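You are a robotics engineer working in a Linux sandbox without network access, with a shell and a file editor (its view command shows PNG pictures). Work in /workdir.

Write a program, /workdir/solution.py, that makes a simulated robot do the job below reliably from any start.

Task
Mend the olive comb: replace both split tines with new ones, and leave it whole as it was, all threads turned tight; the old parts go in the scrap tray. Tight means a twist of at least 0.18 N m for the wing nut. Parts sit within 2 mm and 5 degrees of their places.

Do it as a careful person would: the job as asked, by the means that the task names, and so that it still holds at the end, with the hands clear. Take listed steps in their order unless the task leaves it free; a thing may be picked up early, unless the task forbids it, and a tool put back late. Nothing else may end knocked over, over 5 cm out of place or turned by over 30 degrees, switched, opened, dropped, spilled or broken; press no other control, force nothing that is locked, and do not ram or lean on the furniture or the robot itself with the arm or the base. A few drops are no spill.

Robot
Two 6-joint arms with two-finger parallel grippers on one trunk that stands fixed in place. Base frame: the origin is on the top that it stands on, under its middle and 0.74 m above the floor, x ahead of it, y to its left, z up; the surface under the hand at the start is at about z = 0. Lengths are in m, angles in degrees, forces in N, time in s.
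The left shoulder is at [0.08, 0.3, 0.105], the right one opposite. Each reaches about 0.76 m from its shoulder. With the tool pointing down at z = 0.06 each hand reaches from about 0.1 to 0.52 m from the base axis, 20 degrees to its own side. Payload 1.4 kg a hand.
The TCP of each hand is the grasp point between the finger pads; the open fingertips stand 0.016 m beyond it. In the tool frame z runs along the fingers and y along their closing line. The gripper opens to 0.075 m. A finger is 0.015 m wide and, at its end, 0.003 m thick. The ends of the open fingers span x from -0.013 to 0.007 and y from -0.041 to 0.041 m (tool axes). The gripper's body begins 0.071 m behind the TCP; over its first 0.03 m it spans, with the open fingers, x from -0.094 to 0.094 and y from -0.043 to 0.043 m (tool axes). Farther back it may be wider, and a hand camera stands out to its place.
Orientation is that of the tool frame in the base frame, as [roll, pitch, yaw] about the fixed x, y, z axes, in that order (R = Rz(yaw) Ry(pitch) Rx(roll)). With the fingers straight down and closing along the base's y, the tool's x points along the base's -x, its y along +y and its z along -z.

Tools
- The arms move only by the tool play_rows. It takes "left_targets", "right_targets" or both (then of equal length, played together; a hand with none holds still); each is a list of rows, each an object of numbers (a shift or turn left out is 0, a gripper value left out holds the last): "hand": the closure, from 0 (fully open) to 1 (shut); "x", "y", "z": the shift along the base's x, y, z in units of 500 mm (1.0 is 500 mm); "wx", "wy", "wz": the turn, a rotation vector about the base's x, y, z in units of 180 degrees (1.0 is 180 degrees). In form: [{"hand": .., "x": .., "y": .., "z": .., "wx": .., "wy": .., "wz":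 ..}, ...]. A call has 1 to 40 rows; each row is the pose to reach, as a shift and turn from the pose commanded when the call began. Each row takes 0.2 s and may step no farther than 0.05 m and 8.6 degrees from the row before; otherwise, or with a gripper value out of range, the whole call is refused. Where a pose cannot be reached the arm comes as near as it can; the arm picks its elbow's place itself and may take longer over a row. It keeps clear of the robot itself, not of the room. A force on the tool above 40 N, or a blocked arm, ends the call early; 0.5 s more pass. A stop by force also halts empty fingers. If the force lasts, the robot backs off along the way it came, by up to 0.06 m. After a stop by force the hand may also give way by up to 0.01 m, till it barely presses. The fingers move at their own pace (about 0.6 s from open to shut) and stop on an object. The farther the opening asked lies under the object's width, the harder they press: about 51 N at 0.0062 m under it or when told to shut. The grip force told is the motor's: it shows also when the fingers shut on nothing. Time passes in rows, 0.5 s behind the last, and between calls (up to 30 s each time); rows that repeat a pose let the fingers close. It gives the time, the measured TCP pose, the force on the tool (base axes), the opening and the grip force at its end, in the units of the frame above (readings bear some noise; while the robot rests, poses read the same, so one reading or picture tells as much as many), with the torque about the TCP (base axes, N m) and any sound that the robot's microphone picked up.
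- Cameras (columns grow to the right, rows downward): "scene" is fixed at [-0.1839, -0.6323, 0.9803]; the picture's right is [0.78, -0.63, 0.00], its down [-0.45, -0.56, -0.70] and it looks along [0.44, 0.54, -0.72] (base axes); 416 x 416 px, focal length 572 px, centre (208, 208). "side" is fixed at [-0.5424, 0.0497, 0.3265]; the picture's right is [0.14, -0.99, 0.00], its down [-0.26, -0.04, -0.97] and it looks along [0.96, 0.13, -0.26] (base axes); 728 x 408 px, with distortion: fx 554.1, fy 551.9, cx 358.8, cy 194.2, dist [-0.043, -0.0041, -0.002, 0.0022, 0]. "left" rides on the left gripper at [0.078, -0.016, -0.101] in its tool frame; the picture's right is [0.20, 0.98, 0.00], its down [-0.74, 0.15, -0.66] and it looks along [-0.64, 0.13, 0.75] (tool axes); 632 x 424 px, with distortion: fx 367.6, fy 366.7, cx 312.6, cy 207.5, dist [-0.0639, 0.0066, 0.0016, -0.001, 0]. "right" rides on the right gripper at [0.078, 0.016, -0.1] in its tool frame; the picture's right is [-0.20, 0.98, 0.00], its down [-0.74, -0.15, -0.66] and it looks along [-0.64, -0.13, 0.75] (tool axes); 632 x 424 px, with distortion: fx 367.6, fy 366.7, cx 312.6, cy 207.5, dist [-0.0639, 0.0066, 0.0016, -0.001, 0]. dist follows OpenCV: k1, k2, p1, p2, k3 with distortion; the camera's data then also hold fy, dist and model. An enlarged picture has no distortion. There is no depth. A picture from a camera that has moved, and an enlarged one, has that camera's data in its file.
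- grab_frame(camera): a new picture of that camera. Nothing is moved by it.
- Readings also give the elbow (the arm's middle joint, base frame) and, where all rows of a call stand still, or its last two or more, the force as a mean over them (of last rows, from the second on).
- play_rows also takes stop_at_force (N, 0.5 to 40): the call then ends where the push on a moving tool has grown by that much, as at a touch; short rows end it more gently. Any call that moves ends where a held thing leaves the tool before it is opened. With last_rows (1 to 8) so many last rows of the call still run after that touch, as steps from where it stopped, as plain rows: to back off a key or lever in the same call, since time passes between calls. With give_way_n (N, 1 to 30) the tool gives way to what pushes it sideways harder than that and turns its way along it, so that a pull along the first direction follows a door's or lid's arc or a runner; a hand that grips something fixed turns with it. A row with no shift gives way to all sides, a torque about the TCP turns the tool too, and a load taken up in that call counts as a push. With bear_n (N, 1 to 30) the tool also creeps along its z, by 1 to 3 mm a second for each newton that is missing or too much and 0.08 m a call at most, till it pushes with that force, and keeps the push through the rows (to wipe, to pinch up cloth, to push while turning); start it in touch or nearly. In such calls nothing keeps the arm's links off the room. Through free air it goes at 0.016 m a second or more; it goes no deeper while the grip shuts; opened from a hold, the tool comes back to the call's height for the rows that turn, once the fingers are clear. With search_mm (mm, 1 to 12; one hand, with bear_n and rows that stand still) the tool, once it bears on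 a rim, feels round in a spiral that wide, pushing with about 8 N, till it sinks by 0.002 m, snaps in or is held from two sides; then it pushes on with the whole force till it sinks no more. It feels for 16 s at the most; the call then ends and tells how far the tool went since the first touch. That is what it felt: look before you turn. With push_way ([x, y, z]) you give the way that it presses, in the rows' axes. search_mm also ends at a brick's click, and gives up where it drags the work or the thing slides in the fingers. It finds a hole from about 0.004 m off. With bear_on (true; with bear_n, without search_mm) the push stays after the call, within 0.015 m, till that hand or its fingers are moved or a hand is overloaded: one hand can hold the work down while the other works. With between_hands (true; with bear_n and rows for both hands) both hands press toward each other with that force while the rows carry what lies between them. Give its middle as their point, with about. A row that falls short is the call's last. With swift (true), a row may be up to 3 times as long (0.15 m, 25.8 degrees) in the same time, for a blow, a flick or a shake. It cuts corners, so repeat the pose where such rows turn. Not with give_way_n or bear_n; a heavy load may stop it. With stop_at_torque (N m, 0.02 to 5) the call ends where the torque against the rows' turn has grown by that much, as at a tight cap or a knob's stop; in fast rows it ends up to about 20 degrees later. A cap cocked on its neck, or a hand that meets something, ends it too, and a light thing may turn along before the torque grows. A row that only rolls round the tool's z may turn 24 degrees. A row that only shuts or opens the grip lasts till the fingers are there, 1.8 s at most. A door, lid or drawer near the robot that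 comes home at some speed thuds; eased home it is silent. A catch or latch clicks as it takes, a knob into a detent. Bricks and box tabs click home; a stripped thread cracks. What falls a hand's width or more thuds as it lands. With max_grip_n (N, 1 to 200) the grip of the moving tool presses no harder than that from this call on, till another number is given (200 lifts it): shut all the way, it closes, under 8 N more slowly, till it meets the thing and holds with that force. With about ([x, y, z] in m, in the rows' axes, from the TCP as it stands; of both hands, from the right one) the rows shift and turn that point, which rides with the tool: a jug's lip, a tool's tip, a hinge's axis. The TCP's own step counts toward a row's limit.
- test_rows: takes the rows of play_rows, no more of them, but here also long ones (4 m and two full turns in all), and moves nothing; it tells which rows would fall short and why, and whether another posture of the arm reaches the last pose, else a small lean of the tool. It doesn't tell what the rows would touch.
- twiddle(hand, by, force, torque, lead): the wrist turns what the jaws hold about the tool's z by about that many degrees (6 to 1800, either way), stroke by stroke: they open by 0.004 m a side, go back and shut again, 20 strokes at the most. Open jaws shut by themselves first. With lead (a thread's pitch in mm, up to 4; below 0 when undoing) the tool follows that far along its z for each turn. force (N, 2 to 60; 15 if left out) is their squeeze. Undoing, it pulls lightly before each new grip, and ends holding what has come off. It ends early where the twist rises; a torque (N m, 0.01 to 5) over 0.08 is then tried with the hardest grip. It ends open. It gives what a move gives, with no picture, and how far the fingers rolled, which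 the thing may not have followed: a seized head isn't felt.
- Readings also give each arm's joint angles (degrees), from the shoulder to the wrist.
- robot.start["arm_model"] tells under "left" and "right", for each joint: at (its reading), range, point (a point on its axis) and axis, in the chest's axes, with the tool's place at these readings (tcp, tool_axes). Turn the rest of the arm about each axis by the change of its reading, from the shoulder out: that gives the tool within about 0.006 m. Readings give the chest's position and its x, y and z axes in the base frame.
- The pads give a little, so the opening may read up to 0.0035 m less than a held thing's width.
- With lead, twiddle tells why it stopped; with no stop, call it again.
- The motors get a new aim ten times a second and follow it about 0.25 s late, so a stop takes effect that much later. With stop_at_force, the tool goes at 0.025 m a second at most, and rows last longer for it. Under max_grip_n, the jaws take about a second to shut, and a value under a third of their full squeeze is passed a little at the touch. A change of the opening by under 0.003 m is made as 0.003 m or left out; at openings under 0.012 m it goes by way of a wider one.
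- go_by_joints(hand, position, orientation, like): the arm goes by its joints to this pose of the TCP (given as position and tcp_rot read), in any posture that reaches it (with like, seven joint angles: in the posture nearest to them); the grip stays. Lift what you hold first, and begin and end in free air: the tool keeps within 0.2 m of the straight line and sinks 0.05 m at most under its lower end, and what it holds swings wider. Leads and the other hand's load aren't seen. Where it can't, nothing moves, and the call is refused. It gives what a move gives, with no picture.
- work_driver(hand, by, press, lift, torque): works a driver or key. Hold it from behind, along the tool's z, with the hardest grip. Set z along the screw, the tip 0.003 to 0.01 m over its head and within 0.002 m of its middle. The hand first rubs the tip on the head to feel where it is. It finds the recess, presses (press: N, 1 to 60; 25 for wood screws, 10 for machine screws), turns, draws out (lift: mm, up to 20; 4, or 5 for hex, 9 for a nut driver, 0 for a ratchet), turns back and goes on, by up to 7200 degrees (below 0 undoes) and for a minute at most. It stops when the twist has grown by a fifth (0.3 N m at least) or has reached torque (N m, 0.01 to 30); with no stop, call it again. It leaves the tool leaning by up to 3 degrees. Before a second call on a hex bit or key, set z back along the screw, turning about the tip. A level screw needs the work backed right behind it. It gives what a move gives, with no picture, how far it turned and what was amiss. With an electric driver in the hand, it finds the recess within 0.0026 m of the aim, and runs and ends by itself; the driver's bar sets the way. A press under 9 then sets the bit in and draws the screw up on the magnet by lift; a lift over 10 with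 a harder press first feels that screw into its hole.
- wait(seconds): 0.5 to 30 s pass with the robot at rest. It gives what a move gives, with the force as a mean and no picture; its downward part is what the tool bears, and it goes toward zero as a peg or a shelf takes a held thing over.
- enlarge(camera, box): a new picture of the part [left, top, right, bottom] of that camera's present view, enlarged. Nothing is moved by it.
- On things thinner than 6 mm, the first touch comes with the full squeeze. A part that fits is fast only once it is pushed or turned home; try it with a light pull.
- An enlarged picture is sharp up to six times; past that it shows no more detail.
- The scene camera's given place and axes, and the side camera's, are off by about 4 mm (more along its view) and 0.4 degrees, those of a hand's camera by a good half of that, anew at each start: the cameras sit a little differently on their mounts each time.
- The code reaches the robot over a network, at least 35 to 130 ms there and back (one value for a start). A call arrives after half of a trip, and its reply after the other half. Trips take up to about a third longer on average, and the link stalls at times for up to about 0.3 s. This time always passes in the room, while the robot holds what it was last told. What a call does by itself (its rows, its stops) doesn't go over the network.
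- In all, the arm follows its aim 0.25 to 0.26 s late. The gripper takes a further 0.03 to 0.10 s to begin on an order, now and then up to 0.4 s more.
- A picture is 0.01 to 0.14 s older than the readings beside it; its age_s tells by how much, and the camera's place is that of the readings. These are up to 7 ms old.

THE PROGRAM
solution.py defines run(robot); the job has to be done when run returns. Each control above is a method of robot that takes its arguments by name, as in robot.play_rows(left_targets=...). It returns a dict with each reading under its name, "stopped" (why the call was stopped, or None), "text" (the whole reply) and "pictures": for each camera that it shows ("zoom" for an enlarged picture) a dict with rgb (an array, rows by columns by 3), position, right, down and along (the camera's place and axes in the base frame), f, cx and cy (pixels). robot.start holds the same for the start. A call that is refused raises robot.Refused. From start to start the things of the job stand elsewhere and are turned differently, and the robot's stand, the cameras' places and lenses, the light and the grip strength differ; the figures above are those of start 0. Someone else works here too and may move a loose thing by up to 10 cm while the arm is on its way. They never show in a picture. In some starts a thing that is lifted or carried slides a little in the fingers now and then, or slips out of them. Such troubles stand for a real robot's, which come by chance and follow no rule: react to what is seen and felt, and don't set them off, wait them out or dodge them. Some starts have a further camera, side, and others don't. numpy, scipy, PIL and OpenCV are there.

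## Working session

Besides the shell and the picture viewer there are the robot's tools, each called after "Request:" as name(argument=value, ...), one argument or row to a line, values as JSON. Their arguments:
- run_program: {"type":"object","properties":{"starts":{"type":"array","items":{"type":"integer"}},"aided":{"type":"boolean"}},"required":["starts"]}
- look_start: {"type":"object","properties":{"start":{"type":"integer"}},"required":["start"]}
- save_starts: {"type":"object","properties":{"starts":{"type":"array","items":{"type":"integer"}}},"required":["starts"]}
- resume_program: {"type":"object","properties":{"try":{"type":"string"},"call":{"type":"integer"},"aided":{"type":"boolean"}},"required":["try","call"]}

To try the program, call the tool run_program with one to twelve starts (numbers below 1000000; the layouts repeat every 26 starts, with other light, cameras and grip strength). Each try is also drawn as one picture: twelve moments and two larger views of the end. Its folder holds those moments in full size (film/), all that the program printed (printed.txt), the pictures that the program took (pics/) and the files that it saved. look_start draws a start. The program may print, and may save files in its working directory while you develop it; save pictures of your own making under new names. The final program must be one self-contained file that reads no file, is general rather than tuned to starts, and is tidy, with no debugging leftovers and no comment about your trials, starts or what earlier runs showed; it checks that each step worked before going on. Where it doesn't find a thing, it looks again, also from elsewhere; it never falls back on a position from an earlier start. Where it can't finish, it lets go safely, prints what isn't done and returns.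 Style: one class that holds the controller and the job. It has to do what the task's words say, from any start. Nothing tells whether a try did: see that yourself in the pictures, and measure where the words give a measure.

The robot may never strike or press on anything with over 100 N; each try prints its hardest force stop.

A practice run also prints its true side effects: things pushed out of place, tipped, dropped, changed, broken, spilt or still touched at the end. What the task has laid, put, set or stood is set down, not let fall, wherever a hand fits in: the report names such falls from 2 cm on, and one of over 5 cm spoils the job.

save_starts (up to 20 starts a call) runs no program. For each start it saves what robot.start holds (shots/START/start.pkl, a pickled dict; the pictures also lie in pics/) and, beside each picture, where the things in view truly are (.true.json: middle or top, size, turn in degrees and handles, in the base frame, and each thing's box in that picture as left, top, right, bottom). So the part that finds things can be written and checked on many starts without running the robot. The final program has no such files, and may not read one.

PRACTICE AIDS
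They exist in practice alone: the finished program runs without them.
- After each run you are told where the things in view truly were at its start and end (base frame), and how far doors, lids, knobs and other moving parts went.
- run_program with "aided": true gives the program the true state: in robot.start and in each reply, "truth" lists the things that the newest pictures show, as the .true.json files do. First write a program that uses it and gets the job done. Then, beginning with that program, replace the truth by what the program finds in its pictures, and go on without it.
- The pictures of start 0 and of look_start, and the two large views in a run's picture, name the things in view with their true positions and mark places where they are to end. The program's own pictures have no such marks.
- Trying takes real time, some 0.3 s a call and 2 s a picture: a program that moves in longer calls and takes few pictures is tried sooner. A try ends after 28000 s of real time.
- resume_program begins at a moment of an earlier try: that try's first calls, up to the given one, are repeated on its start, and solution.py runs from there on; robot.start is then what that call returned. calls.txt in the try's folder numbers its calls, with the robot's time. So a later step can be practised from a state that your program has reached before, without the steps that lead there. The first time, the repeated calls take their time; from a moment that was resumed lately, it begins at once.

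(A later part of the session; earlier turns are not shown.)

```bash
cd /workdir; python3 -c "
import numpy, scipy, cv2, PIL; print(numpy.__version__, scipy.__version__, cv2.__version__, PIL.__version__)"; python3 -c "import matplotlib; print(matplotlib.__version__)"; python3 -c "import torch"; python3 -c "import sklearn"; python3 -c "import mujoco"; which gcc g++ cc
cat > lay.py <<'E'
import json,pickle,numpy as np,glob
for s in range(26):
    d=pickle.load(open(f'shots/{s}/start.pkl','rb'))
    t=json.load(open(f'shots/{s}/pics/000_scene.true.json'))['things']
    comb=[x for x in t if x['name']=='olive comb'][0]
    bar=[x for x in t if x['name']=='keeper bar'][0]
    c=np.array(bar['centre'][:2]); a=np.radians(comb['yaw']); u=np.array([np.cos(a),np.sin(a)]); v=np.array([-u[1],u[0]])
    print('==',s,list(d['pictures']), 'L',d['left_position'],'R',d['right_position'], 'chest',d['chest position'])
    print('   comb',comb['centre'],comb['size'],comb['yaw'],'bar',bar['centre'],bar['size'],bar['yaw'],bar['foot_top_z'])
    o=[]
    for x in t:
        if x['name'] in('tine','split tine','wing nut'):
            p=np.array(x['centre'][:2])-c
            if abs(p@v)<0.003 and abs(p@u)<.15: o.append((round(p@u*1000),x['name'][0], x['yaw'] if x['name'][0]=='w' else ''))
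            else: print('   new',x['name'],x['centre'],x['size'],x['yaw'],x['tilt'],x['foot_top_z'], 'rel',(p@u).round(3),(p@v).round(3))
        elif x['name'] not in('olive comb','keeper bar') and 'centre' in x: print('   ',x['name'],x['centre'],x['size'],x['yaw'])
    print('   ',sorted(o))
E
python3 lay.py
```

```text
2.3.5 1.16.1 4.12.0 12.3.0
== 0 ['scene', 'right', 'left', 'side'] L [0.3931, 0.2956, 0.1185] R [0.3857, -0.2217, 0.1239] chest [-0.0, -0.0, 0.1051]
   comb [0.341, 0.258, 0.026] [0.36, 0.048, 0.051] -140.0 bar [0.385, 0.295, 0.036] [0.24, 0.034, 0.012] -140.0 [0.03, 0.042]
   new tine [0.594, 0.417, 0.054] [0.017, 0.017, 0.092] -135.0 0 [0.008, 0.1] rel -0.239 0.041
   new tine [0.559, 0.382, 0.054] [0.017, 0.017, 0.092] -135.0 0 [0.008, 0.1] rel -0.189 0.045
    leaflet [0.505, 0.054, 0.133] [0.42, 0.193, 0.265] -150.0
    scrap tray [0.163, -0.101, 0.014] [0.13, 0.16, 0.028] -162.0
    [(-106, 'w', -140.0), (-60, 't', ''), (-36, 's', ''), (-12, 't', ''), (11, 't', ''), (35, 's', ''), (60, 't', ''), (105, 'w', -140.0)]
== 1 ['scene', 'right', 'left', 'side'] L [0.3954, 0.2954, 0.1148] R [0.3965, -0.296, 0.12] chest [-0.0001, 0.0, 0.1052]
   comb [0.219, 0.046, 0.026] [0.36, 0.048, 0.051] -128.0 bar [0.255, 0.092, 0.036] [0.24, 0.034, 0.012] -128.0 [0.03, 0.042]
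   new tine [0.225, 0.315, 0.054] [0.017, 0.017, 0.092] -90.0 0 [0.008, 0.1] rel -0.157 -0.161
   new tine [0.225, 0.265, 0.054] [0.017, 0.017, 0.092] -90.0 0 [0.008, 0.1] rel -0.118 -0.13
    scrap tray [0.24, -0.379, 0.014] [0.13, 0.16, 0.028] -72.0
    leaflet [0.526, -0.059, 0.133] [0.42, 0.193, 0.265] -94.0
    [(-105, 'w', -128.0), (-60, 't', ''), (-36, 's', ''), (-11, 't', ''), (12, 't', ''), (36, 's', ''), (60, 't', ''), (105, 'w', -128.0)]
== 2 ['scene', 'right', 'left', 'side'] L [0.3953, 0.2956, 0.1222] R [0.3994, -0.2955, 0.1263] chest [-0.0002, 0.0, 0.1051]
   comb [0.416, -0.003, 0.026] [0.36, 0.048, 0.051] -94.0 bar [0.42, 0.055, 0.036] [0.24, 0.034, 0.012] -94.0 [0.03, 0.042]
   new tine [0.275, 0.165, 0.054] [0.017, 0.017, 0.092] -90.0 0 [0.008, 0.1] rel -0.1 -0.152
   new tine [0.275, 0.115, 0.054] [0.017, 0.017, 0.092] -90.0 0 [0.008, 0.1] rel -0.05 -0.149
    leaflet [0.598, -0.147, 0.133] [0.42, 0.193, 0.265] -96.0
    scrap tray [0.193, -0.506, 0.014] [0.13, 0.16, 0.028] -97.0
    [(-104, 'w', -94.0), (-60, 't', ''), (-36, 's', ''), (-12, 't', ''), (12, 't', ''), (36, 's', ''), (60, 't', ''), (105, 'w', -94.0)]
== 3 ['scene', 'right', 'left', 'side'] L [0.3968, 0.2958, 0.1253] R [0.3071, -0.2959, 0.1252] chest [-0.0001, -0.0, 0.105]
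   comb [0.321, 0.122, 0.026] [0.36, 0.048, 0.051] -159.0 bar [0.375, 0.143, 0.036] [0.24, 0.034, 0.012] -159.0 [0.03, 0.042]
   new tine [0.523, 0.346, 0.054] [0.017, 0.017, 0.092] -135.0 0 [0.008, 0.1] rel -0.211 -0.136
   new tine [0.488, 0.311, 0.054] [0.017, 0.017, 0.092] -135.0 0 [0.008, 0.1] rel -0.166 -0.116
    scrap tray [0.142, -0.107, 0.014] [0.13, 0.16, 0.028] -134.0
    leaflet [0.545, -0.081, 0.133] [0.42, 0.193, 0.265] -130.0
    [(-104, 'w', -159.0), (-59, 't', ''), (-35, 's', ''), (-12, 't', ''), (13, 't', ''), (36, 's', ''), (60, 't', ''), (105, 'w', -159.0)]
== 4 ['scene', 'right', 'left', 'side'] L [0.3964, 0.2952, 0.115] R [0.3972, -0.2961, 0.1199] chest [0.0001, -0.0001, 0.1051]
   comb [0.329, 0.002, 0.026] [0.36, 0.048, 0.051] -93.0 bar [0.332, 0.06, 0.036] [0.24, 0.034, 0.012] -93.0 [0.03, 0.042]
   new tine [0.275, 0.265, 0.054] [0.017, 0.017, 0.092] -90.0 0 [0.008, 0.1] rel -0.202 -0.068
   new tine [0.275, 0.215, 0.054] [0.017, 0.017, 0.092] -90.0 0 [0.008, 0.1] rel -0.152 -0.065
    scrap tray [0.35, -0.386, 0.014] [0.13, 0.16, 0.028] -85.0
    leaflet [0.554, -0.053, 0.133] [0.42, 0.193, 0.265] -102.0
    [(-104, 'w', -93.0), (-59, 't', ''), (-36, 's', ''), (-12, 't', ''), (12, 't', ''), (36, 's', ''), (60, 't', ''), (105, 'w', -93.0)]
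== 5 ['scene', 'right', 'left', 'side'] L [0.3967, 0.2948, 0.1169] R [0.3862, -0.2221, 0.1225] chest [0.0001, -0.0001, 0.1049]
   comb [0.236, 0.16, 0.026] [0.36, 0.048, 0.051] -167.0 bar [0.293, 0.173, 0.036] [0.24, 0.034, 0.012] -167.0 [0.03, 0.042]
   new tine [0.559, 0.382, 0.054] [0.017, 0.017, 0.092] -135.0 0 [0.008, 0.1] rel -0.306 -0.144
   new tine [0.523, 0.346, 0.054] [0.017, 0.017, 0.092] -135.0 0 [0.008, 0.1] rel -0.263 -0.117
    scrap tray [0.266, -0.13, 0.014] [0.13, 0.16, 0.028] -143.0
    leaflet [0.608, 0.015, 0.133] [0.42, 0.193, 0.265] -133.0
    [(-105, 'w', -167.0), (-60, 't', ''), (-36, 's', ''), (-11, 't', ''), (12, 't', ''), (36, 's', ''), (61, 't', ''), (105, 'w', -167.0)]
== 6 ['scene', 'right', 'left', 'side'] L [0.2888, 0.3738, 0.1469] R [0.397, -0.2959, 0.1203] chest [0.0, -0.0001, 0.105]
   comb [0.403, -0.051, 0.026] [0.36, 0.048, 0.051] -21.0 bar [0.349, -0.03, 0.036] [0.24, 0.034, 0.012] -21.0 [0.03, 0.042]
   new tine [0.135, -0.025, 0.054] [0.017, 0.017, 0.092] 0.0 0 [0.008, 0.1] rel -0.202 -0.072
   new tine [0.185, -0.025, 0.054] [0.017, 0.017, 0.092] 0.0 0 [0.008, 0.1] rel -0.155 -0.054
    leaflet [0.584, 0.258, 0.133] [0.42, 0.193, 0.265] 2.0
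    scrap tray [0.717, -0.124, 0.014] [0.13, 0.16, 0.028] 1.0
    [(-105, 'w', -21.0), (-60, 't', ''), (-35, 's', ''), (-12, 't', ''), (12, 't', ''), (36, 's', ''), (60, 't', ''), (105, 'w', -21.0)]
== 7 ['scene', 'right', 'left', 'side'] L [0.3959, 0.2956, 0.1184] R [0.3976, -0.2961, 0.1197] chest [0.0001, 0.0001, 0.105]
   comb [0.236, 0.238, 0.026] [0.36, 0.048, 0.051] -120.0 bar [0.265, 0.288, 0.036] [0.24, 0.034, 0.012] -120.0 [0.03, 0.042]
   new tine [0.225, 0.615, 0.054] [0.017, 0.017, 0.092] -90.0 0 [0.008, 0.1] rel -0.263 -0.198
   new tine [0.225, 0.565, 0.054] [0.017, 0.017, 0.092] -90.0 0 [0.008, 0.1] rel -0.22 -0.173
    leaflet [0.526, 0.344, 0.133] [0.42, 0.193, 0.265] -93.0
    scrap tray [0.193, -0.039, 0.014] [0.13, 0.16, 0.028] -91.0
    [(-105, 'w', -120.0), (-60, 't', ''), (-36, 's', ''), (-13, 't', ''), (12, 't', ''), (36, 's', ''), (60, 't', ''), (105, 'w', -120.0)]
== 8 ['scene', 'right', 'left', 'side'] L [0.3946, 0.2952, 0.1146] R [0.3868, -0.2212, 0.12] chest [0.0001, 0.0, 0.1048]
   comb [0.363, 0.114, 0.026] [0.36, 0.048, 0.051] -154.0 bar [0.415, 0.139, 0.036] [0.24, 0.034, 0.012] -154.0 [0.03, 0.042]
   new tine [0.594, 0.417, 0.054] [0.017, 0.017, 0.092] -135.0 0 [0.008, 0.1] rel -0.283 -0.171
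   new tine [0.559, 0.382, 0.054] [0.017, 0.017, 0.092] -135.0 0 [0.008, 0.1] rel -0.236 -0.155
    scrap tray [0.195, -0.143, 0.014] [0.13, 0.16, 0.028] -129.0
    leaflet [0.609, 0.044, 0.133] [0.42, 0.193, 0.265] -141.0
    [(-106, 'w', -154.0), (-60, 't', ''), (-36, 's', ''), (-12, 't', ''), (12, 't', ''), (36, 's', ''), (60, 't', ''), (105, 'w', -154.0)]
== 9 ['scene', 'right', 'left', 'side'] L [0.3963, 0.2953, 0.1277] R [0.3873, -0.2213, 0.1258] chest [0.0, 0.0, 0.1052]
   comb [0.318, 0.173, 0.026] [0.36, 0.048, 0.051] -164.0 bar [0.374, 0.189, 0.036] [0.24, 0.034, 0.012] -164.0 [0.03, 0.042]
   new tine [0.594, 0.417, 0.054] [0.017, 0.017, 0.092] -135.0 0 [0.008, 0.1] rel -0.274 -0.159
   new tine [0.559, 0.382, 0.054] [0.017, 0.017, 0.092] -135.0 0 [0.008, 0.1] rel -0.231 -0.135
    scrap tray [0.208, -0.138, 0.014] [0.13, 0.16, 0.028] -173.0
    leaflet [0.684, 0.036, 0.133] [0.42, 0.193, 0.265] -137.0
    [(-105, 'w', -164.0), (-59, 't', ''), (-35, 's', ''), (-11, 't', ''), (12, 't', ''), (36, 's', ''), (60, 't', ''), (105, 'w', -164.0)]
== 10 ['scene', 'right', 'left', 'side'] L [0.3939, 0.2955, 0.1218] R [0.3047, -0.2959, 0.1268] chest [-0.0, 0.0, 0.1051]
   comb [0.387, 0.225, 0.026] [0.36, 0.048, 0.051] -160.0 bar [0.442, 0.246, 0.036] [0.24, 0.034, 0.012] -160.0 [0.03, 0.042]
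   new tine [0.594, 0.417, 0.054] [0.017, 0.017, 0.092] -135.0 0 [0.008, 0.1] rel -0.201 -0.109
   new tine [0.559, 0.382, 0.054] [0.017, 0.017, 0.092] -135.0 0 [0.008, 0.1] rel -0.156 -0.088
    scrap tray [0.178, -0.053, 0.014] [0.13, 0.16, 0.028] -98.0
    leaflet [0.526, -0.047, 0.133] [0.42, 0.193, 0.265] -138.0
    [(-104, 'w', -160.0), (-60, 't', ''), (-35, 's', ''), (-12, 't', ''), (13, 't', ''), (36, 's', ''), (61, 't', ''), (106, 'w', -160.0)]
== 11 ['scene', 'right', 'left', 'side'] L [0.3968, 0.2959, 0.115] R [0.3966, -0.2958, 0.1202] chest [0.0001, -0.0, 0.105]
   comb [0.242, 0.003, 0.026] [0.36, 0.048, 0.051] -74.0 bar [0.226, 0.059, 0.036] [0.24, 0.034, 0.012] -74.0 [0.03, 0.042]
   new tine [0.275, 0.265, 0.054] [0.017, 0.017, 0.092] -90.0 0 [0.008, 0.1] rel -0.185 0.104
   new tine [0.275, 0.215, 0.054] [0.017, 0.017, 0.092] -90.0 0 [0.008, 0.1] rel -0.136 0.09
    scrap tray [0.324, -0.366, 0.014] [0.13, 0.16, 0.028] -59.0
    leaflet [0.609, -0.01, 0.133] [0.42, 0.193, 0.265] -91.0
    [(-105, 'w', -74.0), (-59, 't', ''), (-36, 's', ''), (-12, 't', ''), (12, 't', ''), (36, 's', ''), (60, 't', ''), (105, 'w', -74.0)]
== 12 ['scene', 'right', 'left', 'side'] L [0.1898, 0.628, 0.1127] R [0.3874, -0.2216, 0.1205] chest [-0.0001, 0.0001, 0.1049]
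   comb [0.386, 0.262, 0.026] [0.36, 0.048, 0.051] -162.0 bar [0.442, 0.279, 0.036] [0.24, 0.034, 0.012] -162.0 [0.03, 0.042]
   new tine [0.594, 0.417, 0.054] [0.017, 0.017, 0.092] -135.0 0 [0.008, 0.1] rel -0.187 -0.084
   new tine [0.559, 0.382, 0.054] [0.017, 0.017, 0.092] -135.0 0 [0.008, 0.1] rel -0.143 -0.062
    scrap tray [0.27, -0.064, 0.014] [0.13, 0.16, 0.028] -104.0
    leaflet [0.639, 0.031, 0.133] [0.42, 0.193, 0.265] -132.0
    [(-105, 'w', -162.0), (-60, 't', ''), (-36, 's', ''), (-12, 't', ''), (12, 't', ''), (37, 's', ''), (61, 't', ''), (105, 'w', -162.0)]
== 13 ['scene', 'right', 'left', 'side'] L [0.3973, 0.2955, 0.1202] R [0.3052, -0.2961, 0.1256] chest [0.0001, -0.0, 0.1049]
   comb [0.336, 0.232, 0.026] [0.36, 0.048, 0.051] -112.0 bar [0.358, 0.286, 0.036] [0.24, 0.034, 0.012] -112.0 [0.03, 0.042]
   new tine [0.594, 0.417, 0.054] [0.017, 0.017, 0.092] -135.0 0 [0.008, 0.1] rel -0.21 0.17
   new tine [0.559, 0.382, 0.054] [0.017, 0.017, 0.092] -135.0 0 [0.008, 0.1] rel -0.164 0.15
    leaflet [0.515, -0.032, 0.133] [0.42, 0.193, 0.265] -122.0
    scrap tray [0.134, 0.053, 0.014] [0.13, 0.16, 0.028] -138.0
    [(-105, 'w', -112.0), (-60, 't', ''), (-36, 's', ''), (-12, 't', ''), (12, 't', ''), (36, 's', ''), (60, 't', ''), (105, 'w', -112.0)]
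== 14 ['scene', 'right', 'left', 'side'] L [0.3873, 0.2209, 0.1248] R [0.3966, -0.2955, 0.1204] chest [0.0002, -0.0001, 0.105]
   comb [0.448, 0.104, 0.026] [0.36, 0.048, 0.051] -9.0 bar [0.391, 0.113, 0.036] [0.24, 0.034, 0.012] -9.0 [0.03, 0.042]
   new tine [0.235, -0.025, 0.054] [0.017, 0.017, 0.092] 0.0 0 [0.008, 0.1] rel -0.132 -0.161
   new tine [0.285, -0.025, 0.054] [0.017, 0.017, 0.092] 0.0 0 [0.008, 0.1] rel -0.083 -0.153
    leaflet [0.569, 0.288, 0.133] [0.42, 0.193, 0.265] -5.0
    scrap tray [0.746, -0.133, 0.014] [0.13, 0.16, 0.028] 30.0
    [(-105, 'w', -9.0), (-60, 't', ''), (-36, 's', ''), (-12, 't', ''), (12, 't', ''), (35, 's', ''), (60, 't', ''), (105, 'w', -9.0)]
== 15 ['scene', 'right', 'left', 'side'] L [0.3866, 0.2214, 0.132] R [0.398, -0.2959, 0.1192] chest [-0.0001, 0.0002, 0.1051]
   comb [0.32, -0.154, 0.026] [0.36, 0.048, 0.051] -19.0 bar [0.265, -0.135, 0.036] [0.24, 0.034, 0.012] -19.0 [0.03, 0.042]
   new tine [0.235, -0.025, 0.054] [0.017, 0.017, 0.092] 0.0 0 [0.008, 0.1] rel -0.064 0.094
   new tine [0.285, -0.025, 0.054] [0.017, 0.017, 0.092] 0.0 0 [0.008, 0.1] rel -0.017 0.111
    leaflet [0.641, 0.298, 0.133] [0.42, 0.193, 0.265] 3.0
    scrap tray [0.562, 0.035, 0.014] [0.13, 0.16, 0.028] 105.0
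    [(-105, 'w', -19.0), (-60, 't', ''), (-36, 's', ''), (-12, 't', ''), (12, 't', ''), (36, 's', ''), (60, 't', ''), (105, 'w', -19.0)]
== 16 ['scene', 'right', 'left', 'side'] L [0.3051, 0.2959, 0.128] R [0.3992, -0.2958, 0.1268] chest [-0.0, -0.0, 0.105]
   comb [0.345, -0.107, 0.026] [0.36, 0.048, 0.051] -12.0 bar [0.289, -0.096, 0.036] [0.24, 0.034, 0.012] -12.0 [0.03, 0.042]
   new tine [0.078, 0.099, 0.054] [0.017, 0.017, 0.092] -45.0 0 [0.008, 0.1] rel -0.247 0.147
   new tine [0.113, 0.064, 0.054] [0.017, 0.017, 0.092] -45.0 0 [0.008, 0.1] rel -0.205 0.12
    scrap tray [0.478, -0.424, 0.014] [0.13, 0.16, 0.028] -42.0
    leaflet [0.554, 0.066, 0.133] [0.42, 0.193, 0.265] -45.0
    [(-105, 'w', -12.0), (-60, 't', ''), (-37, 's', ''), (-12, 't', ''), (11, 't', ''), (36, 's', ''), (59, 't', ''), (104, 'w', -12.0)]
== 17 ['scene', 'right', 'left', 'side'] L [0.3955, 0.2957, 0.1224] R [0.3891, -0.2208, 0.1273] chest [0.0001, -0.0001, 0.105]
   comb [0.306, 0.222, 0.026] [0.36, 0.048, 0.051] -172.0 bar [0.363, 0.23, 0.036] [0.24, 0.034, 0.012] -172.0 [0.03, 0.042]
   new tine [0.559, 0.382, 0.054] [0.017, 0.017, 0.092] -135.0 0 [0.008, 0.1] rel -0.215 -0.123
   new tine [0.523, 0.346, 0.054] [0.017, 0.017, 0.092] -135.0 0 [0.008, 0.1] rel -0.175 -0.093
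    scrap tray [0.204, -0.19, 0.014] [0.13, 0.16, 0.028] -152.0
    leaflet [0.595, 0.072, 0.133] [0.42, 0.193, 0.265] -139.0
    [(-105, 'w', -172.0), (-61, 't', ''), (-36, 's', ''), (-12, 't', ''), (12, 't', ''), (35, 's', ''), (60, 't', ''), (105, 'w', -172.0)]
== 18 ['scene', 'right', 'left', 'side'] L [0.1885, 0.6278, 0.0927] R [0.3044, -0.2993, 0.1265] chest [-0.0, 0.0002, 0.105]
   comb [0.28, 0.275, 0.026] [0.36, 0.048, 0.051] -61.0 bar [0.252, 0.326, 0.036] [0.24, 0.034, 0.012] -61.0 [0.03, 0.042]
   new tine [0.594, 0.417, 0.054] [0.017, 0.017, 0.092] -135.0 0 [0.008, 0.1] rel 0.086 0.343
   new tine [0.559, 0.382, 0.054] [0.017, 0.017, 0.092] -135.0 0 [0.008, 0.1] rel 0.1 0.296
    scrap tray [0.157, -0.08, 0.014] [0.13, 0.16, 0.028] -109.0
    leaflet [0.497, -0.068, 0.133] [0.42, 0.193, 0.265] -136.0
    [(-105, 'w', -61.0), (-60, 't', ''), (-35, 's', ''), (-12, 't', ''), (13, 't', ''), (36, 's', ''), (60, 't', ''), (105, 'w', -61.0)]
== 19 ['scene', 'right', 'left', 'side'] L [0.3949, 0.296, 0.1086] R [0.3981, -0.2957, 0.1265] chest [-0.0, -0.0003, 0.1049]
   comb [0.24, -0.016, 0.026] [0.36, 0.048, 0.051] -55.0 bar [0.206, 0.031, 0.036] [0.24, 0.034, 0.012] -55.0 [0.03, 0.042]
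   new tine [0.275, 0.265, 0.054] [0.017, 0.017, 0.092] -90.0 0 [0.008, 0.1] rel -0.152 0.191
   new tine [0.275, 0.215, 0.054] [0.017, 0.017, 0.092] -90.0 0 [0.008, 0.1] rel -0.111 0.162
    scrap tray [0.289, -0.36, 0.014] [0.13, 0.16, 0.028] -74.0
    leaflet [0.527, 0.023, 0.133] [0.42, 0.193, 0.265] -79.0
    [(-105, 'w', -55.0), (-60, 't', ''), (-36, 's', ''), (-12, 't', ''), (12, 't', ''), (36, 's', ''), (60, 't', ''), (105, 'w', -55.0)]
== 20 ['scene', 'right', 'left', 'side'] L [0.3956, 0.296, 0.1091] R [0.3978, -0.2958, 0.1196] chest [-0.0, 0.0001, 0.1049]
   comb [0.296, -0.004, 0.026] [0.36, 0.048, 0.051] -89.0 bar [0.295, 0.054, 0.036] [0.24, 0.034, 0.012] -89.0 [0.03, 0.042]
   new tine [0.275, 0.265, 0.054] [0.017, 0.017, 0.092] -90.0 0 [0.008, 0.1] rel -0.211 -0.016
   new tine [0.275, 0.215, 0.054] [0.017, 0.017, 0.092] -90.0 0 [0.008, 0.1] rel -0.161 -0.017
    scrap tray [0.225, -0.416, 0.014] [0.13, 0.16, 0.028] -115.0
    leaflet [0.542, -0.064, 0.133] [0.42, 0.193, 0.265] -95.0
    [(-105, 'w', -89.0), (-60, 't', ''), (-36, 's', ''), (-12, 't', ''), (12, 't', ''), (36, 's', ''), (60, 't', ''), (105, 'w', -89.0)]
== 21 ['scene', 'right', 'left', 'side'] L [0.1881, 0.6248, 0.1234] R [0.3966, -0.2951, 0.1204] chest [-0.0, 0.0001, 0.1051]
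   comb [0.256, 0.29, 0.026] [0.36, 0.048, 0.051] -81.0 bar [0.247, 0.347, 0.036] [0.24, 0.034, 0.012] -81.0 [0.03, 0.042]
   new tine [0.225, 0.615, 0.054] [0.017, 0.017, 0.092] -90.0 0 [0.008, 0.1] rel -0.268 0.02
   new tine [0.225, 0.565, 0.054] [0.017, 0.017, 0.092] -90.0 0 [0.008, 0.1] rel -0.219 0.012
    scrap tray [0.232, -0.018, 0.014] [0.13, 0.16, 0.028] -120.0
    leaflet [0.51, 0.438, 0.133] [0.42, 0.193, 0.265] -98.0
    [(-106, 'w', -81.0), (-61, 't', ''), (-36, 's', ''), (-12, 't', ''), (11, 't', ''), (35, 's', ''), (104, 'w', -81.0)]
== 22 ['scene', 'right', 'left', 'side'] L [0.3948, 0.2956, 0.1167] R [0.3856, -0.2212, 0.1223] chest [0.0001, -0.0002, 0.1052]
   comb [0.265, 0.159, 0.026] [0.36, 0.048, 0.051] -178.0 bar [0.323, 0.161, 0.036] [0.24, 0.034, 0.012] -178.0 [0.03, 0.042]
   new tine [0.594, 0.417, 0.054] [0.017, 0.017, 0.092] -135.0 0 [0.008, 0.1] rel -0.28 -0.246
   new tine [0.559, 0.382, 0.054] [0.017, 0.017, 0.092] -135.0 0 [0.008, 0.1] rel -0.244 -0.213
    scrap tray [0.178, -0.125, 0.014] [0.13, 0.16, 0.028] -136.0
    leaflet [0.593, 0.039, 0.133] [0.42, 0.193, 0.265] -142.0
    [(-105, 'w', -178.0), (-60, 't', ''), (-36, 's', ''), (-12, 't', ''), (12, 't', ''), (36, 's', ''), (60, 't', ''), (105, 'w', -178.0)]
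== 23 ['scene', 'right', 'left', 'side'] L [0.3981, 0.2954, 0.1139] R [0.3973, -0.2948, 0.1195] chest [0.0, 0.0, 0.105]
   comb [0.267, 0.014, 0.026] [0.36, 0.048, 0.051] -38.0 bar [0.221, 0.049, 0.036] [0.24, 0.034, 0.012] -38.0 [0.03, 0.042]
   new tine [0.275, 0.265, 0.054] [0.017, 0.017, 0.092] -90.0 0 [0.008, 0.1] rel -0.09 0.203
   new tine [0.275, 0.215, 0.054] [0.017, 0.017, 0.092] -90.0 0 [0.008, 0.1] rel -0.06 0.164
    scrap tray [0.296, -0.385, 0.014] [0.13, 0.16, 0.028] -82.0
    leaflet [0.558, -0.052, 0.133] [0.42, 0.193, 0.265] -93.0
    [(-105, 'w', -38.0), (-60, 't', ''), (-36, 's', ''), (-12, 't', ''), (12, 't', ''), (36, 's', ''), (60, 't', ''), (105, 'w', -38.0)]
== 24 ['scene', 'right', 'left', 'side'] L [0.3969, 0.2951, 0.1155] R [0.387, -0.2214, 0.1209] chest [0.0001, -0.0001, 0.105]
   comb [0.272, 0.194, 0.026] [0.36, 0.048, 0.051] -101.0 bar [0.284, 0.251, 0.036] [0.24, 0.034, 0.012] -101.0 [0.03, 0.042]
   new tine [0.594, 0.417, 0.054] [0.017, 0.017, 0.092] -135.0 0 [0.008, 0.1] rel -0.222 0.273
   new tine [0.559, 0.382, 0.054] [0.017, 0.017, 0.092] -135.0 0 [0.008, 0.1] rel -0.181 0.245
    scrap tray [0.203, -0.137, 0.014] [0.13, 0.16, 0.028] -136.0
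    leaflet [0.587, 0.087, 0.133] [0.42, 0.193, 0.265] -122.0
    [(-105, 'w', -101.0), (-60, 't', ''), (-36, 's', ''), (-12, 't', ''), (12, 't', ''), (36, 's', ''), (60, 't', ''), (105, 'w', -101.0)]
== 25 ['scene', 'right', 'left', 'side'] L [0.1876, 0.627, 0.1176] R [0.3058, -0.2958, 0.1252] chest [0.0, 0.0001, 0.105]
   comb [0.333, 0.246, 0.026] [0.36, 0.048, 0.051] -169.0 bar [0.39, 0.257, 0.036] [0.24, 0.034, 0.012] -169.0 [0.03, 0.042]
   new tine [0.594, 0.417, 0.054] [0.017, 0.017, 0.092] -135.0 0 [0.008, 0.1] rel -0.231 -0.118
   new tine [0.559, 0.382, 0.054] [0.017, 0.017, 0.092] -135.0 0 [0.008, 0.1] rel -0.19 -0.09
    scrap tray [0.168, -0.094, 0.014] [0.13, 0.16, 0.028] -149.0
    leaflet [0.541, -0.021, 0.133] [0.42, 0.193, 0.265] -138.0
    [(-105, 'w', -169.0), (-60, 't', ''), (-36, 's', ''), (-12, 't', ''), (12, 't', ''), (36, 's', ''), (60, 't', ''), (105, 'w', -169.0)]Traceback (most recent call last):
  File "<string>", line 1, in <module>
    import matplotlib; print(matplotlib.__version__)
    ^^^^^^^^^^^^^^^^^
ModuleNotFoundError: No module named 'matplotlib'
Traceback (most recent call last):
  File "<string>", line 1, in <module>
    import torch
ModuleNotFoundError: No module named 'torch'
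Traceback (most recent call last):
  File "<string>", line 1, in <module>
    import sklearn
ModuleNotFoundError: No module named 'sklearn'
which: no gcc in (/usr/local/sbin:/usr/local/bin:/usr/sbin:/usr/bin:/sbin:/bin)
which: no g++ in (/usr/local/sbin:/usr/local/bin:/usr/sbin:/usr/bin:/sbin:/bin)
which: no cc in (/usr/local/sbin:/usr/local/bin:/usr/sbin:/usr/bin:/sbin:/bin)
```

```bash
cd /workdir; mkdir -p v; cat > mont.py <<'E'
import sys,cv2,numpy as np
def mont(files,out,cols=3,w=None,labels=None):
    ims=[cv2.imread(f) if isinstance(f,str) else f for f in files]
    if w: ims=[cv2.resize(i,(w,int(i.shape[0]*w/i.shape[1])),interpolation=cv2.INTER_AREA if i.shape[1]>w else cv2.INTER_CUBIC) for i in ims]
    H=max(i.shape[0] for i in ims);W=max(i.shape[1] for i in ims)
    rows=(len(ims)+cols-1)//cols
    M=np.zeros((rows*H,cols*W,3),np.uint8)
    for k,i in enumerate(ims):
        i=i.copy()
        if labels: cv2.putText(i,str(labels[k]),(3,14),0,0.5,(0,255,255),1)
        M[k//cols*H:k//cols*H+i.shape[0],k%cols*W:k%cols*W+i.shape[1]]=i
    cv2.imwrite(out,M)
if __name__=='__main__':
    out,cols,w=sys.argv[1],int(sys.argv[2]),int(sys.argv[3])
    mont(sys.argv[4:],out,cols,w or None,[f[-28:] for f in sys.argv[4:]])
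E
python3 mont.py v/a.png 4 0 $(for s in 0 1 2 3 4 5 6 7 8 9 10 11; do echo shots/$s/pics/000_scene.png; done)
python3 mont.py v/b.png 4 0 $(for s in 12 13 14 15 16 17 18 19 20 21 22 23 24 25; do echo shots/$s/pics/000_scene.png; done)
```

```text
(no output)
```

View /workdir/v/a.png

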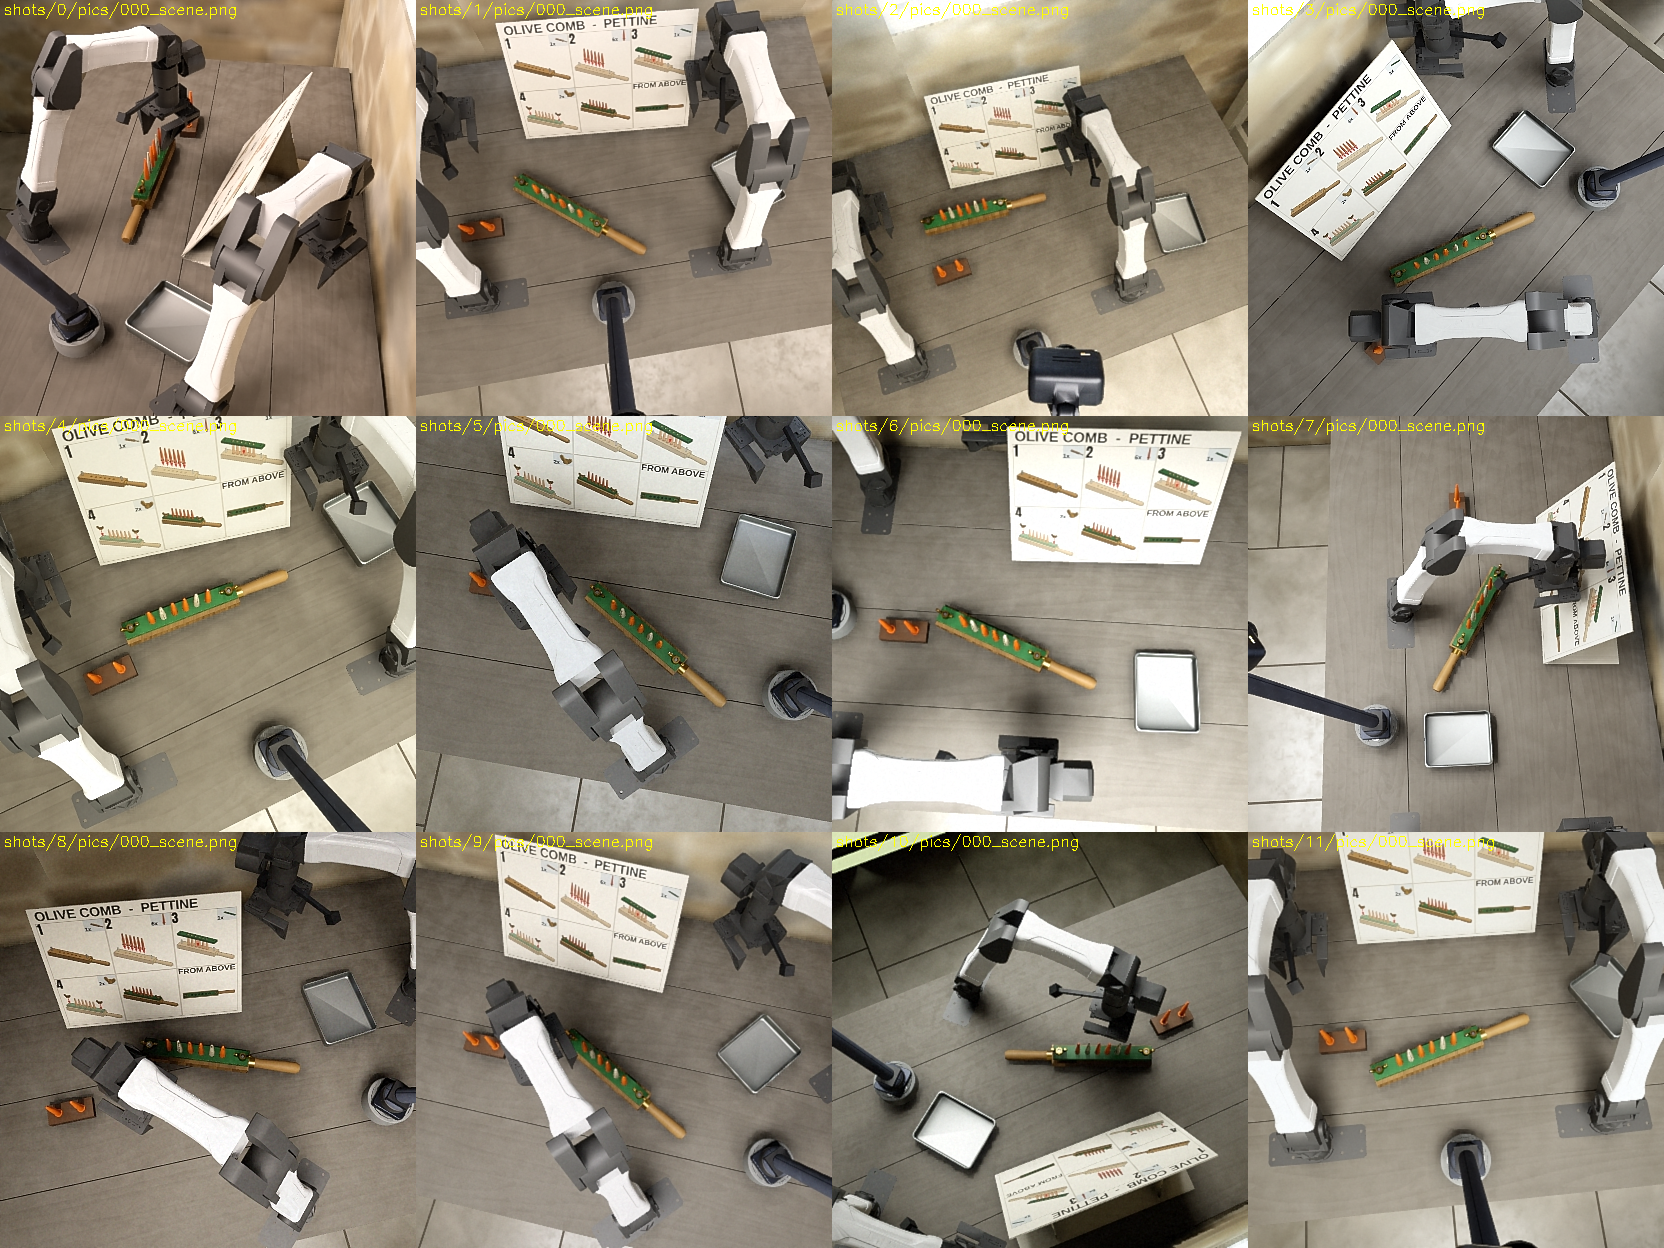

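View /workdir/v/b.png

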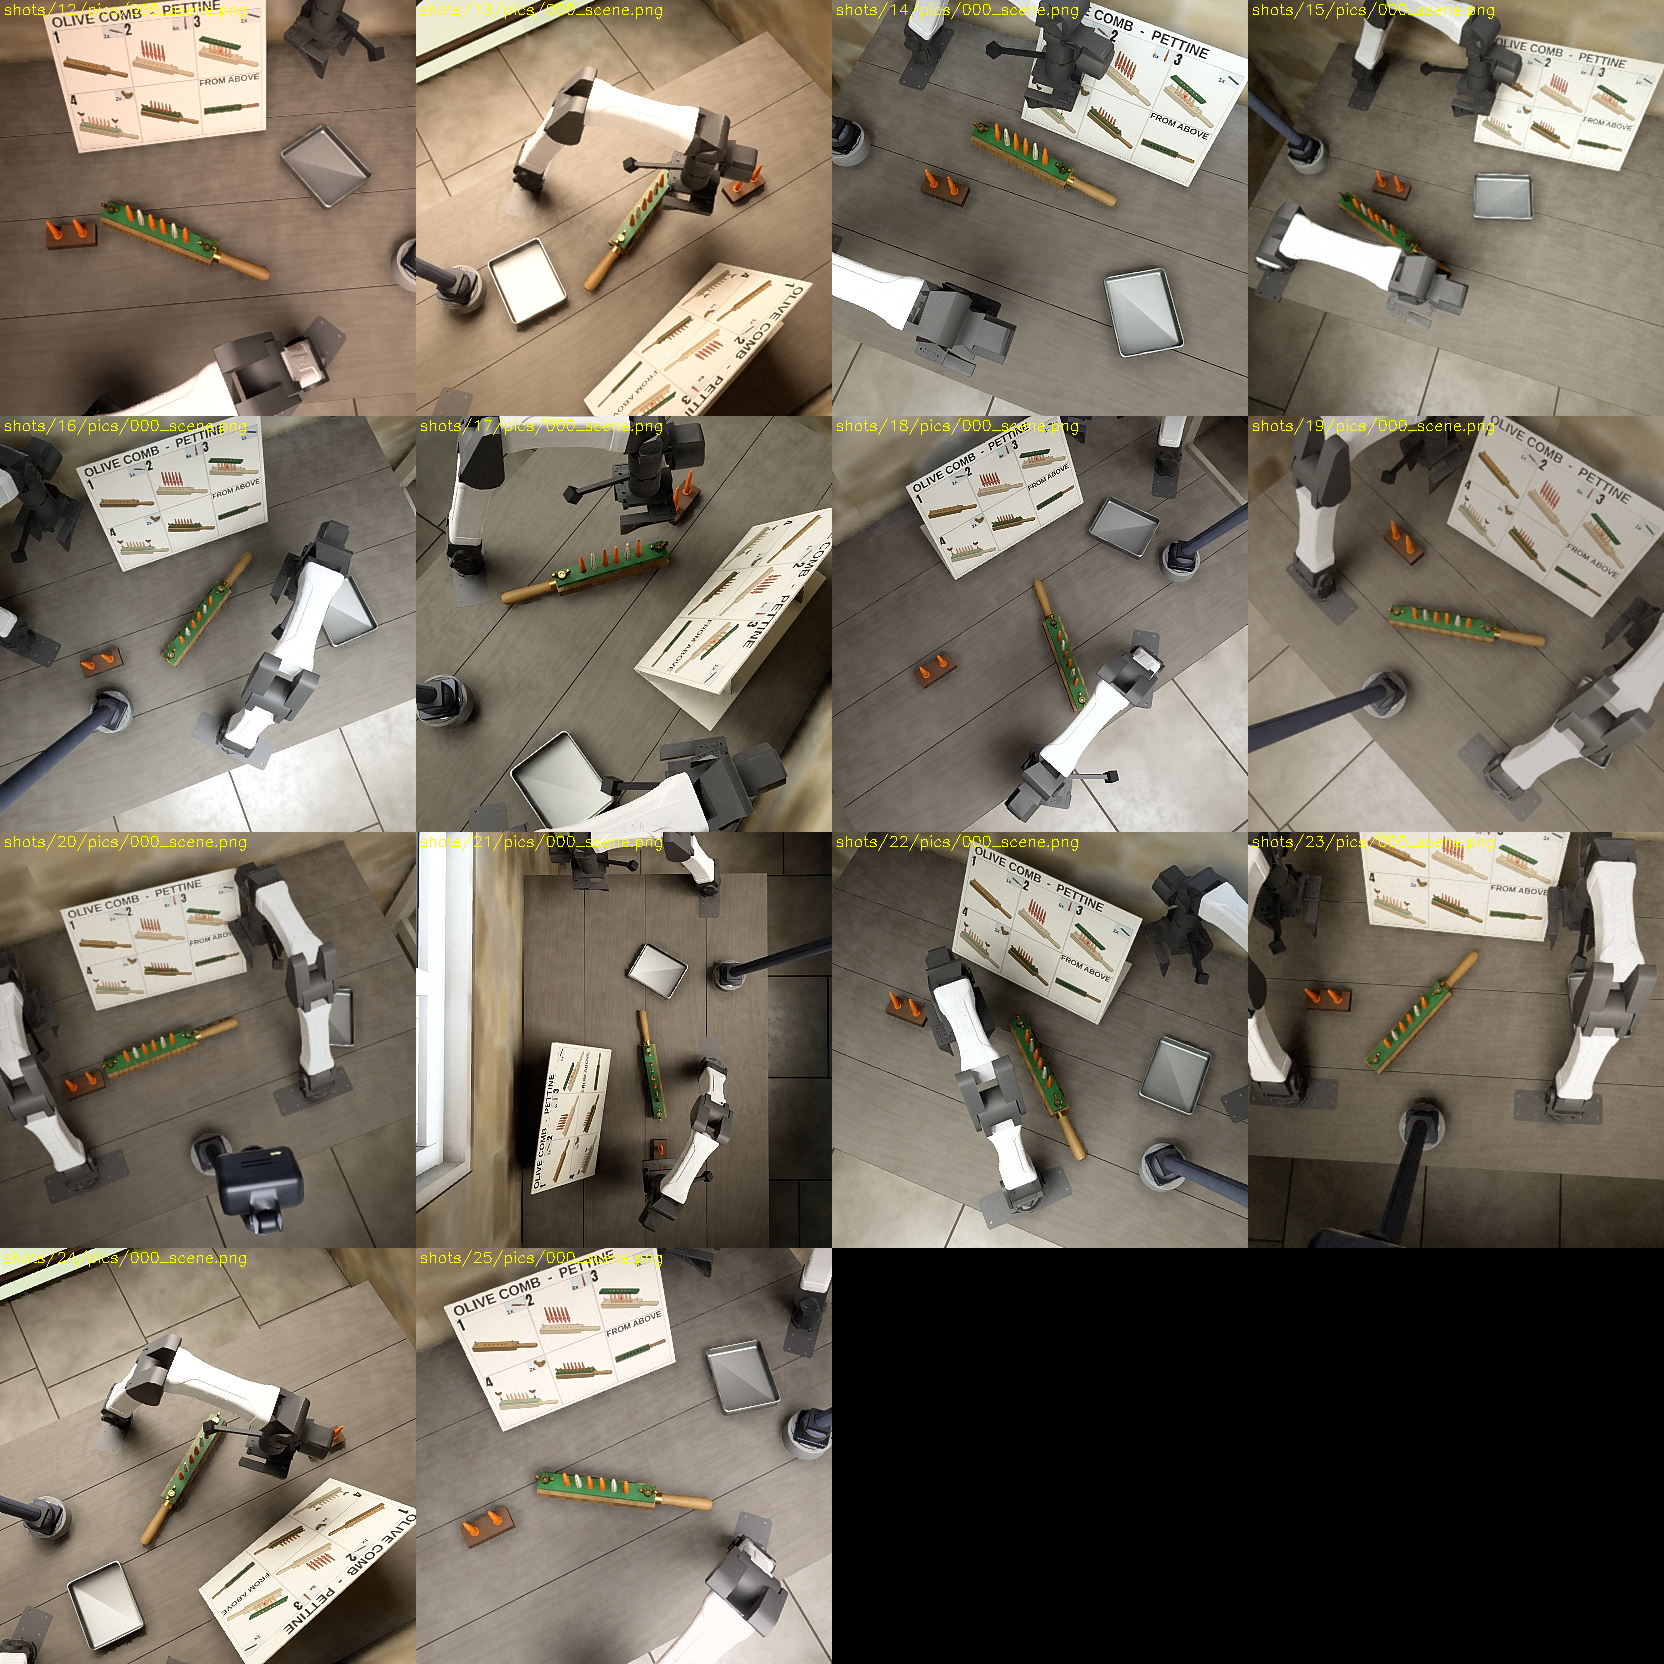

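```bash
cd /workdir; cat > solution.py <<'E'
import numpy as np, cv2, time
def run(robot):
    def z(cam,box,name):
        t=time.time()
        r=robot.enlarge(camera=cam,box=box)
        p=r['pictures']['zoom']
        print(name,{k:(v if k!='rgb' else v.shape) for k,v in p.items()}, r.get('time_s'), time.time()-t)
        print(r['text'])
        cv2.imwrite(name+'.png',p['rgb'][...,::-1])
    z('scene',[30,0,250,180],'leaf')
    z('scene',[30,30,140,110],'leaf1')
    z('scene',[110,0,220,90],'leaf2')
    z('scene',[60,90,160,180],'leaf3')
    z('scene',[115,200,195,280],'comb1')
    z('scene',[190,210,270,290],'comb2')
    z('scene',[40,245,110,315],'block')
    r=robot.grab_frame(camera='left'); print(r.keys(), r['text'])
    r=robot.play_rows(left_targets=[{'z':0.05},{'z':0.1},{'z':0.1}]); print(r.keys(), r['text'], r['pictures'].keys())
    r=robot.test_rows(left_targets=[{'z':0.05},{'z':0.5},{'x':1.0,'z':0.5}]); print(r)
    print([a for a in dir(robot)])
E
```

```text
(no output)
```

Request:
run_program(
  starts=[25],
)

```text
start 25: the program ran to its end; ended at 2 s after 10 calls; force stops 0; side effects: none; picture: runs/003_start25/film.png
truly, at the start (base frame, m): olive comb middle [0.333, 0.246, 0.026], turned -169.0 degrees; tine middle [0.449, 0.268, 0.058], turned -169.0 degrees; tine middle [0.594, 0.417, 0.054], turned -135.0 degrees; tine middle [0.402, 0.259, 0.058], turned -169.0 degrees; tine middle [0.378, 0.254, 0.058], turned -169.0 degrees; tine middle [0.559, 0.382, 0.054], turned -135.0 degrees; tine middle [0.331, 0.245, 0.058], turned -169.0 degrees; keeper bar middle [0.39, 0.257, 0.036], turned -169.0 degrees; wing nut middle [0.493, 0.276, 0.053], turned -169.0 degrees; wing nut middle [0.287, 0.237,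 0.053], turned -169.0 degrees; split tine middle [0.425, 0.263, 0.058], turned -169.0 degrees; split tine middle [0.355, 0.25, 0.058], turned -169.0 degrees; scrap tray top [0.168, -0.094, 0.004], turned -149.0 degrees; scrap tray middle [0.168, -0.094, 0.014], turned -149.0 degrees; leaflet middle [0.541, -0.021, 0.133], turned -138.0 degrees
truly, at the end (base frame, m): olive comb middle [0.333, 0.246, 0.026], turned -169.0 degrees; tine middle [0.449, 0.268, 0.058], turned -169.0 degrees; tine middle [0.594, 0.417, 0.054], turned -135.0 degrees; tine middle [0.402, 0.259, 0.058], turned -169.0 degrees; tine middle [0.378, 0.254, 0.058], turned -169.0 degrees; tine middle [0.559, 0.382, 0.054], turned -135.0 degrees; tine middle [0.331, 0.245, 0.058], turned -169.0 degrees; keeper bar middle [0.39, 0.257, 0.036], turned -169.0 degrees; wing nut middle [0.493, 0.276, 0.053], turned -169.0 degrees; wing nut middle [0.287, 0.237, 0.053], turned -169.0 degrees; split tine middle [0.425, 0.263, 0.058], turned -169.0 degrees; split tine middle [0.355, 0.25, 0.058], turned -169.0 degrees; scrap tray top [0.168, -0.094, 0.004], turned -149.0 degrees; scrap tray middle [0.168, -0.094, 0.014], turned -149.0 degrees; leaflet middle [0.541, -0.021, 0.133], turned -138.0 degrees
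31.4, 'cx': 998.4, 'cy': -219.9, 'age_s': 0.046, 'rgb': (416, 416, 3)} None 0.32691335678100586
5.94 times; it has an f, cx and cy of its own
dict_keys(['stopped', 'text', 'taken', 'pictures']) taken
dict_keys(['stopped', 'text', 'time_s', 'left_position', 'left_tcp_rot', 'left_ft_force', 'left_ft_torque', 'left_gripper_width', 'left_grasp_force', 'left_joint angles', 'left_elbow', 'left hand out of reach, approached as far as the arm can', 'right_position', 'right_tcp_rot', 'right_ft_force', 'right_ft_torque', 'right_gripper_width', 'right_grasp_force', 'right_joint angles', 'right_elbow', "left joints allow a turn about the tool's z of", 'chest position', 'chest axes', 'pictures']) time_s: 2.1
left_position: [0.1871, 0.6256, 0.1614]
left_tcp_rot: [179.5, -0.1, -179.6]
left_ft_force: [-2.9, -5.5, -2.9]
left_ft_torque: [0.03, -0.03, 0.01]
left_gripper_width: 0.075
left_grasp_force: 0.1
left_joint angles: [-62.2, 22.2, 0.0, 69.7, 87.8, 90.3, -61.8]
left_elbow: [0.1161, 0.406, 0.35]
left hand out of reach, approached as far as the arm can: row 2 (row 2: joint 4 at its end (1 is at the shoulder); short by 0.009 m and 0.0 degrees)
right_position: [0.3058, -0.2957, 0.1252]
right_tcp_rot: [179.5, -1.1, -179.9]
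right_ft_force: [-0.7, 0.1, 0.4]
right_ft_torque: [0.02, -0.01, 0.01]
right_gripper_width: 0.075
right_grasp_force: 0.0
right_joint angles: [0.6, 4.8, 0.0, 99.7, 76.6, 89.5, 0.5]
right_elbow: [0.102, -0.3, 0.3679]
left joints allow a turn about the tool's z of: [50.0, -10.0]
chest position: [0.0, 0.0001, 0.105]
chest axes: [[1.0, 0.0, 0.0], [0.0, 1.0, 0.0], [0.0, 0.0, 1.0]] dict_keys([])
{'stopped': None, 'text': 'left hand would fall short: row 1, 2, 3 (row 1: joint 4 at its end (1 is at the shoulder); short by 0.024 m and 0.0 degrees; no clear posture reaches the last pose from here)', 'left hand would fall short': 'row 1, 2, 3 (row 1: joint 4 at its end (1 is at the shoulder); short by 0.024 m and 0.0 degrees; no clear posture reaches the last pose from here)', 'pictures': {}}
['Refused', '__class__', '__copy__', '__deepcopy__', '__delattr__', '__dict__', '__dir__', '__doc__', '__eq__', '__firstlineno__', '__format__', '__ge__', '__getattr__', '__getattribute__', '__getstate__', '__gt__', '__hash__', '__init__', '__init_subclass__', '__le__', '__lt__', '__module__', '__ne__', '__new__', '__reduce__', '__reduce_ex__', '__repr__', '__setattr__', '__sizeof__', '__static_attributes__', '__str__', '__subclasshook__', '__weakref__', '_answer', '_n', 'start']
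```

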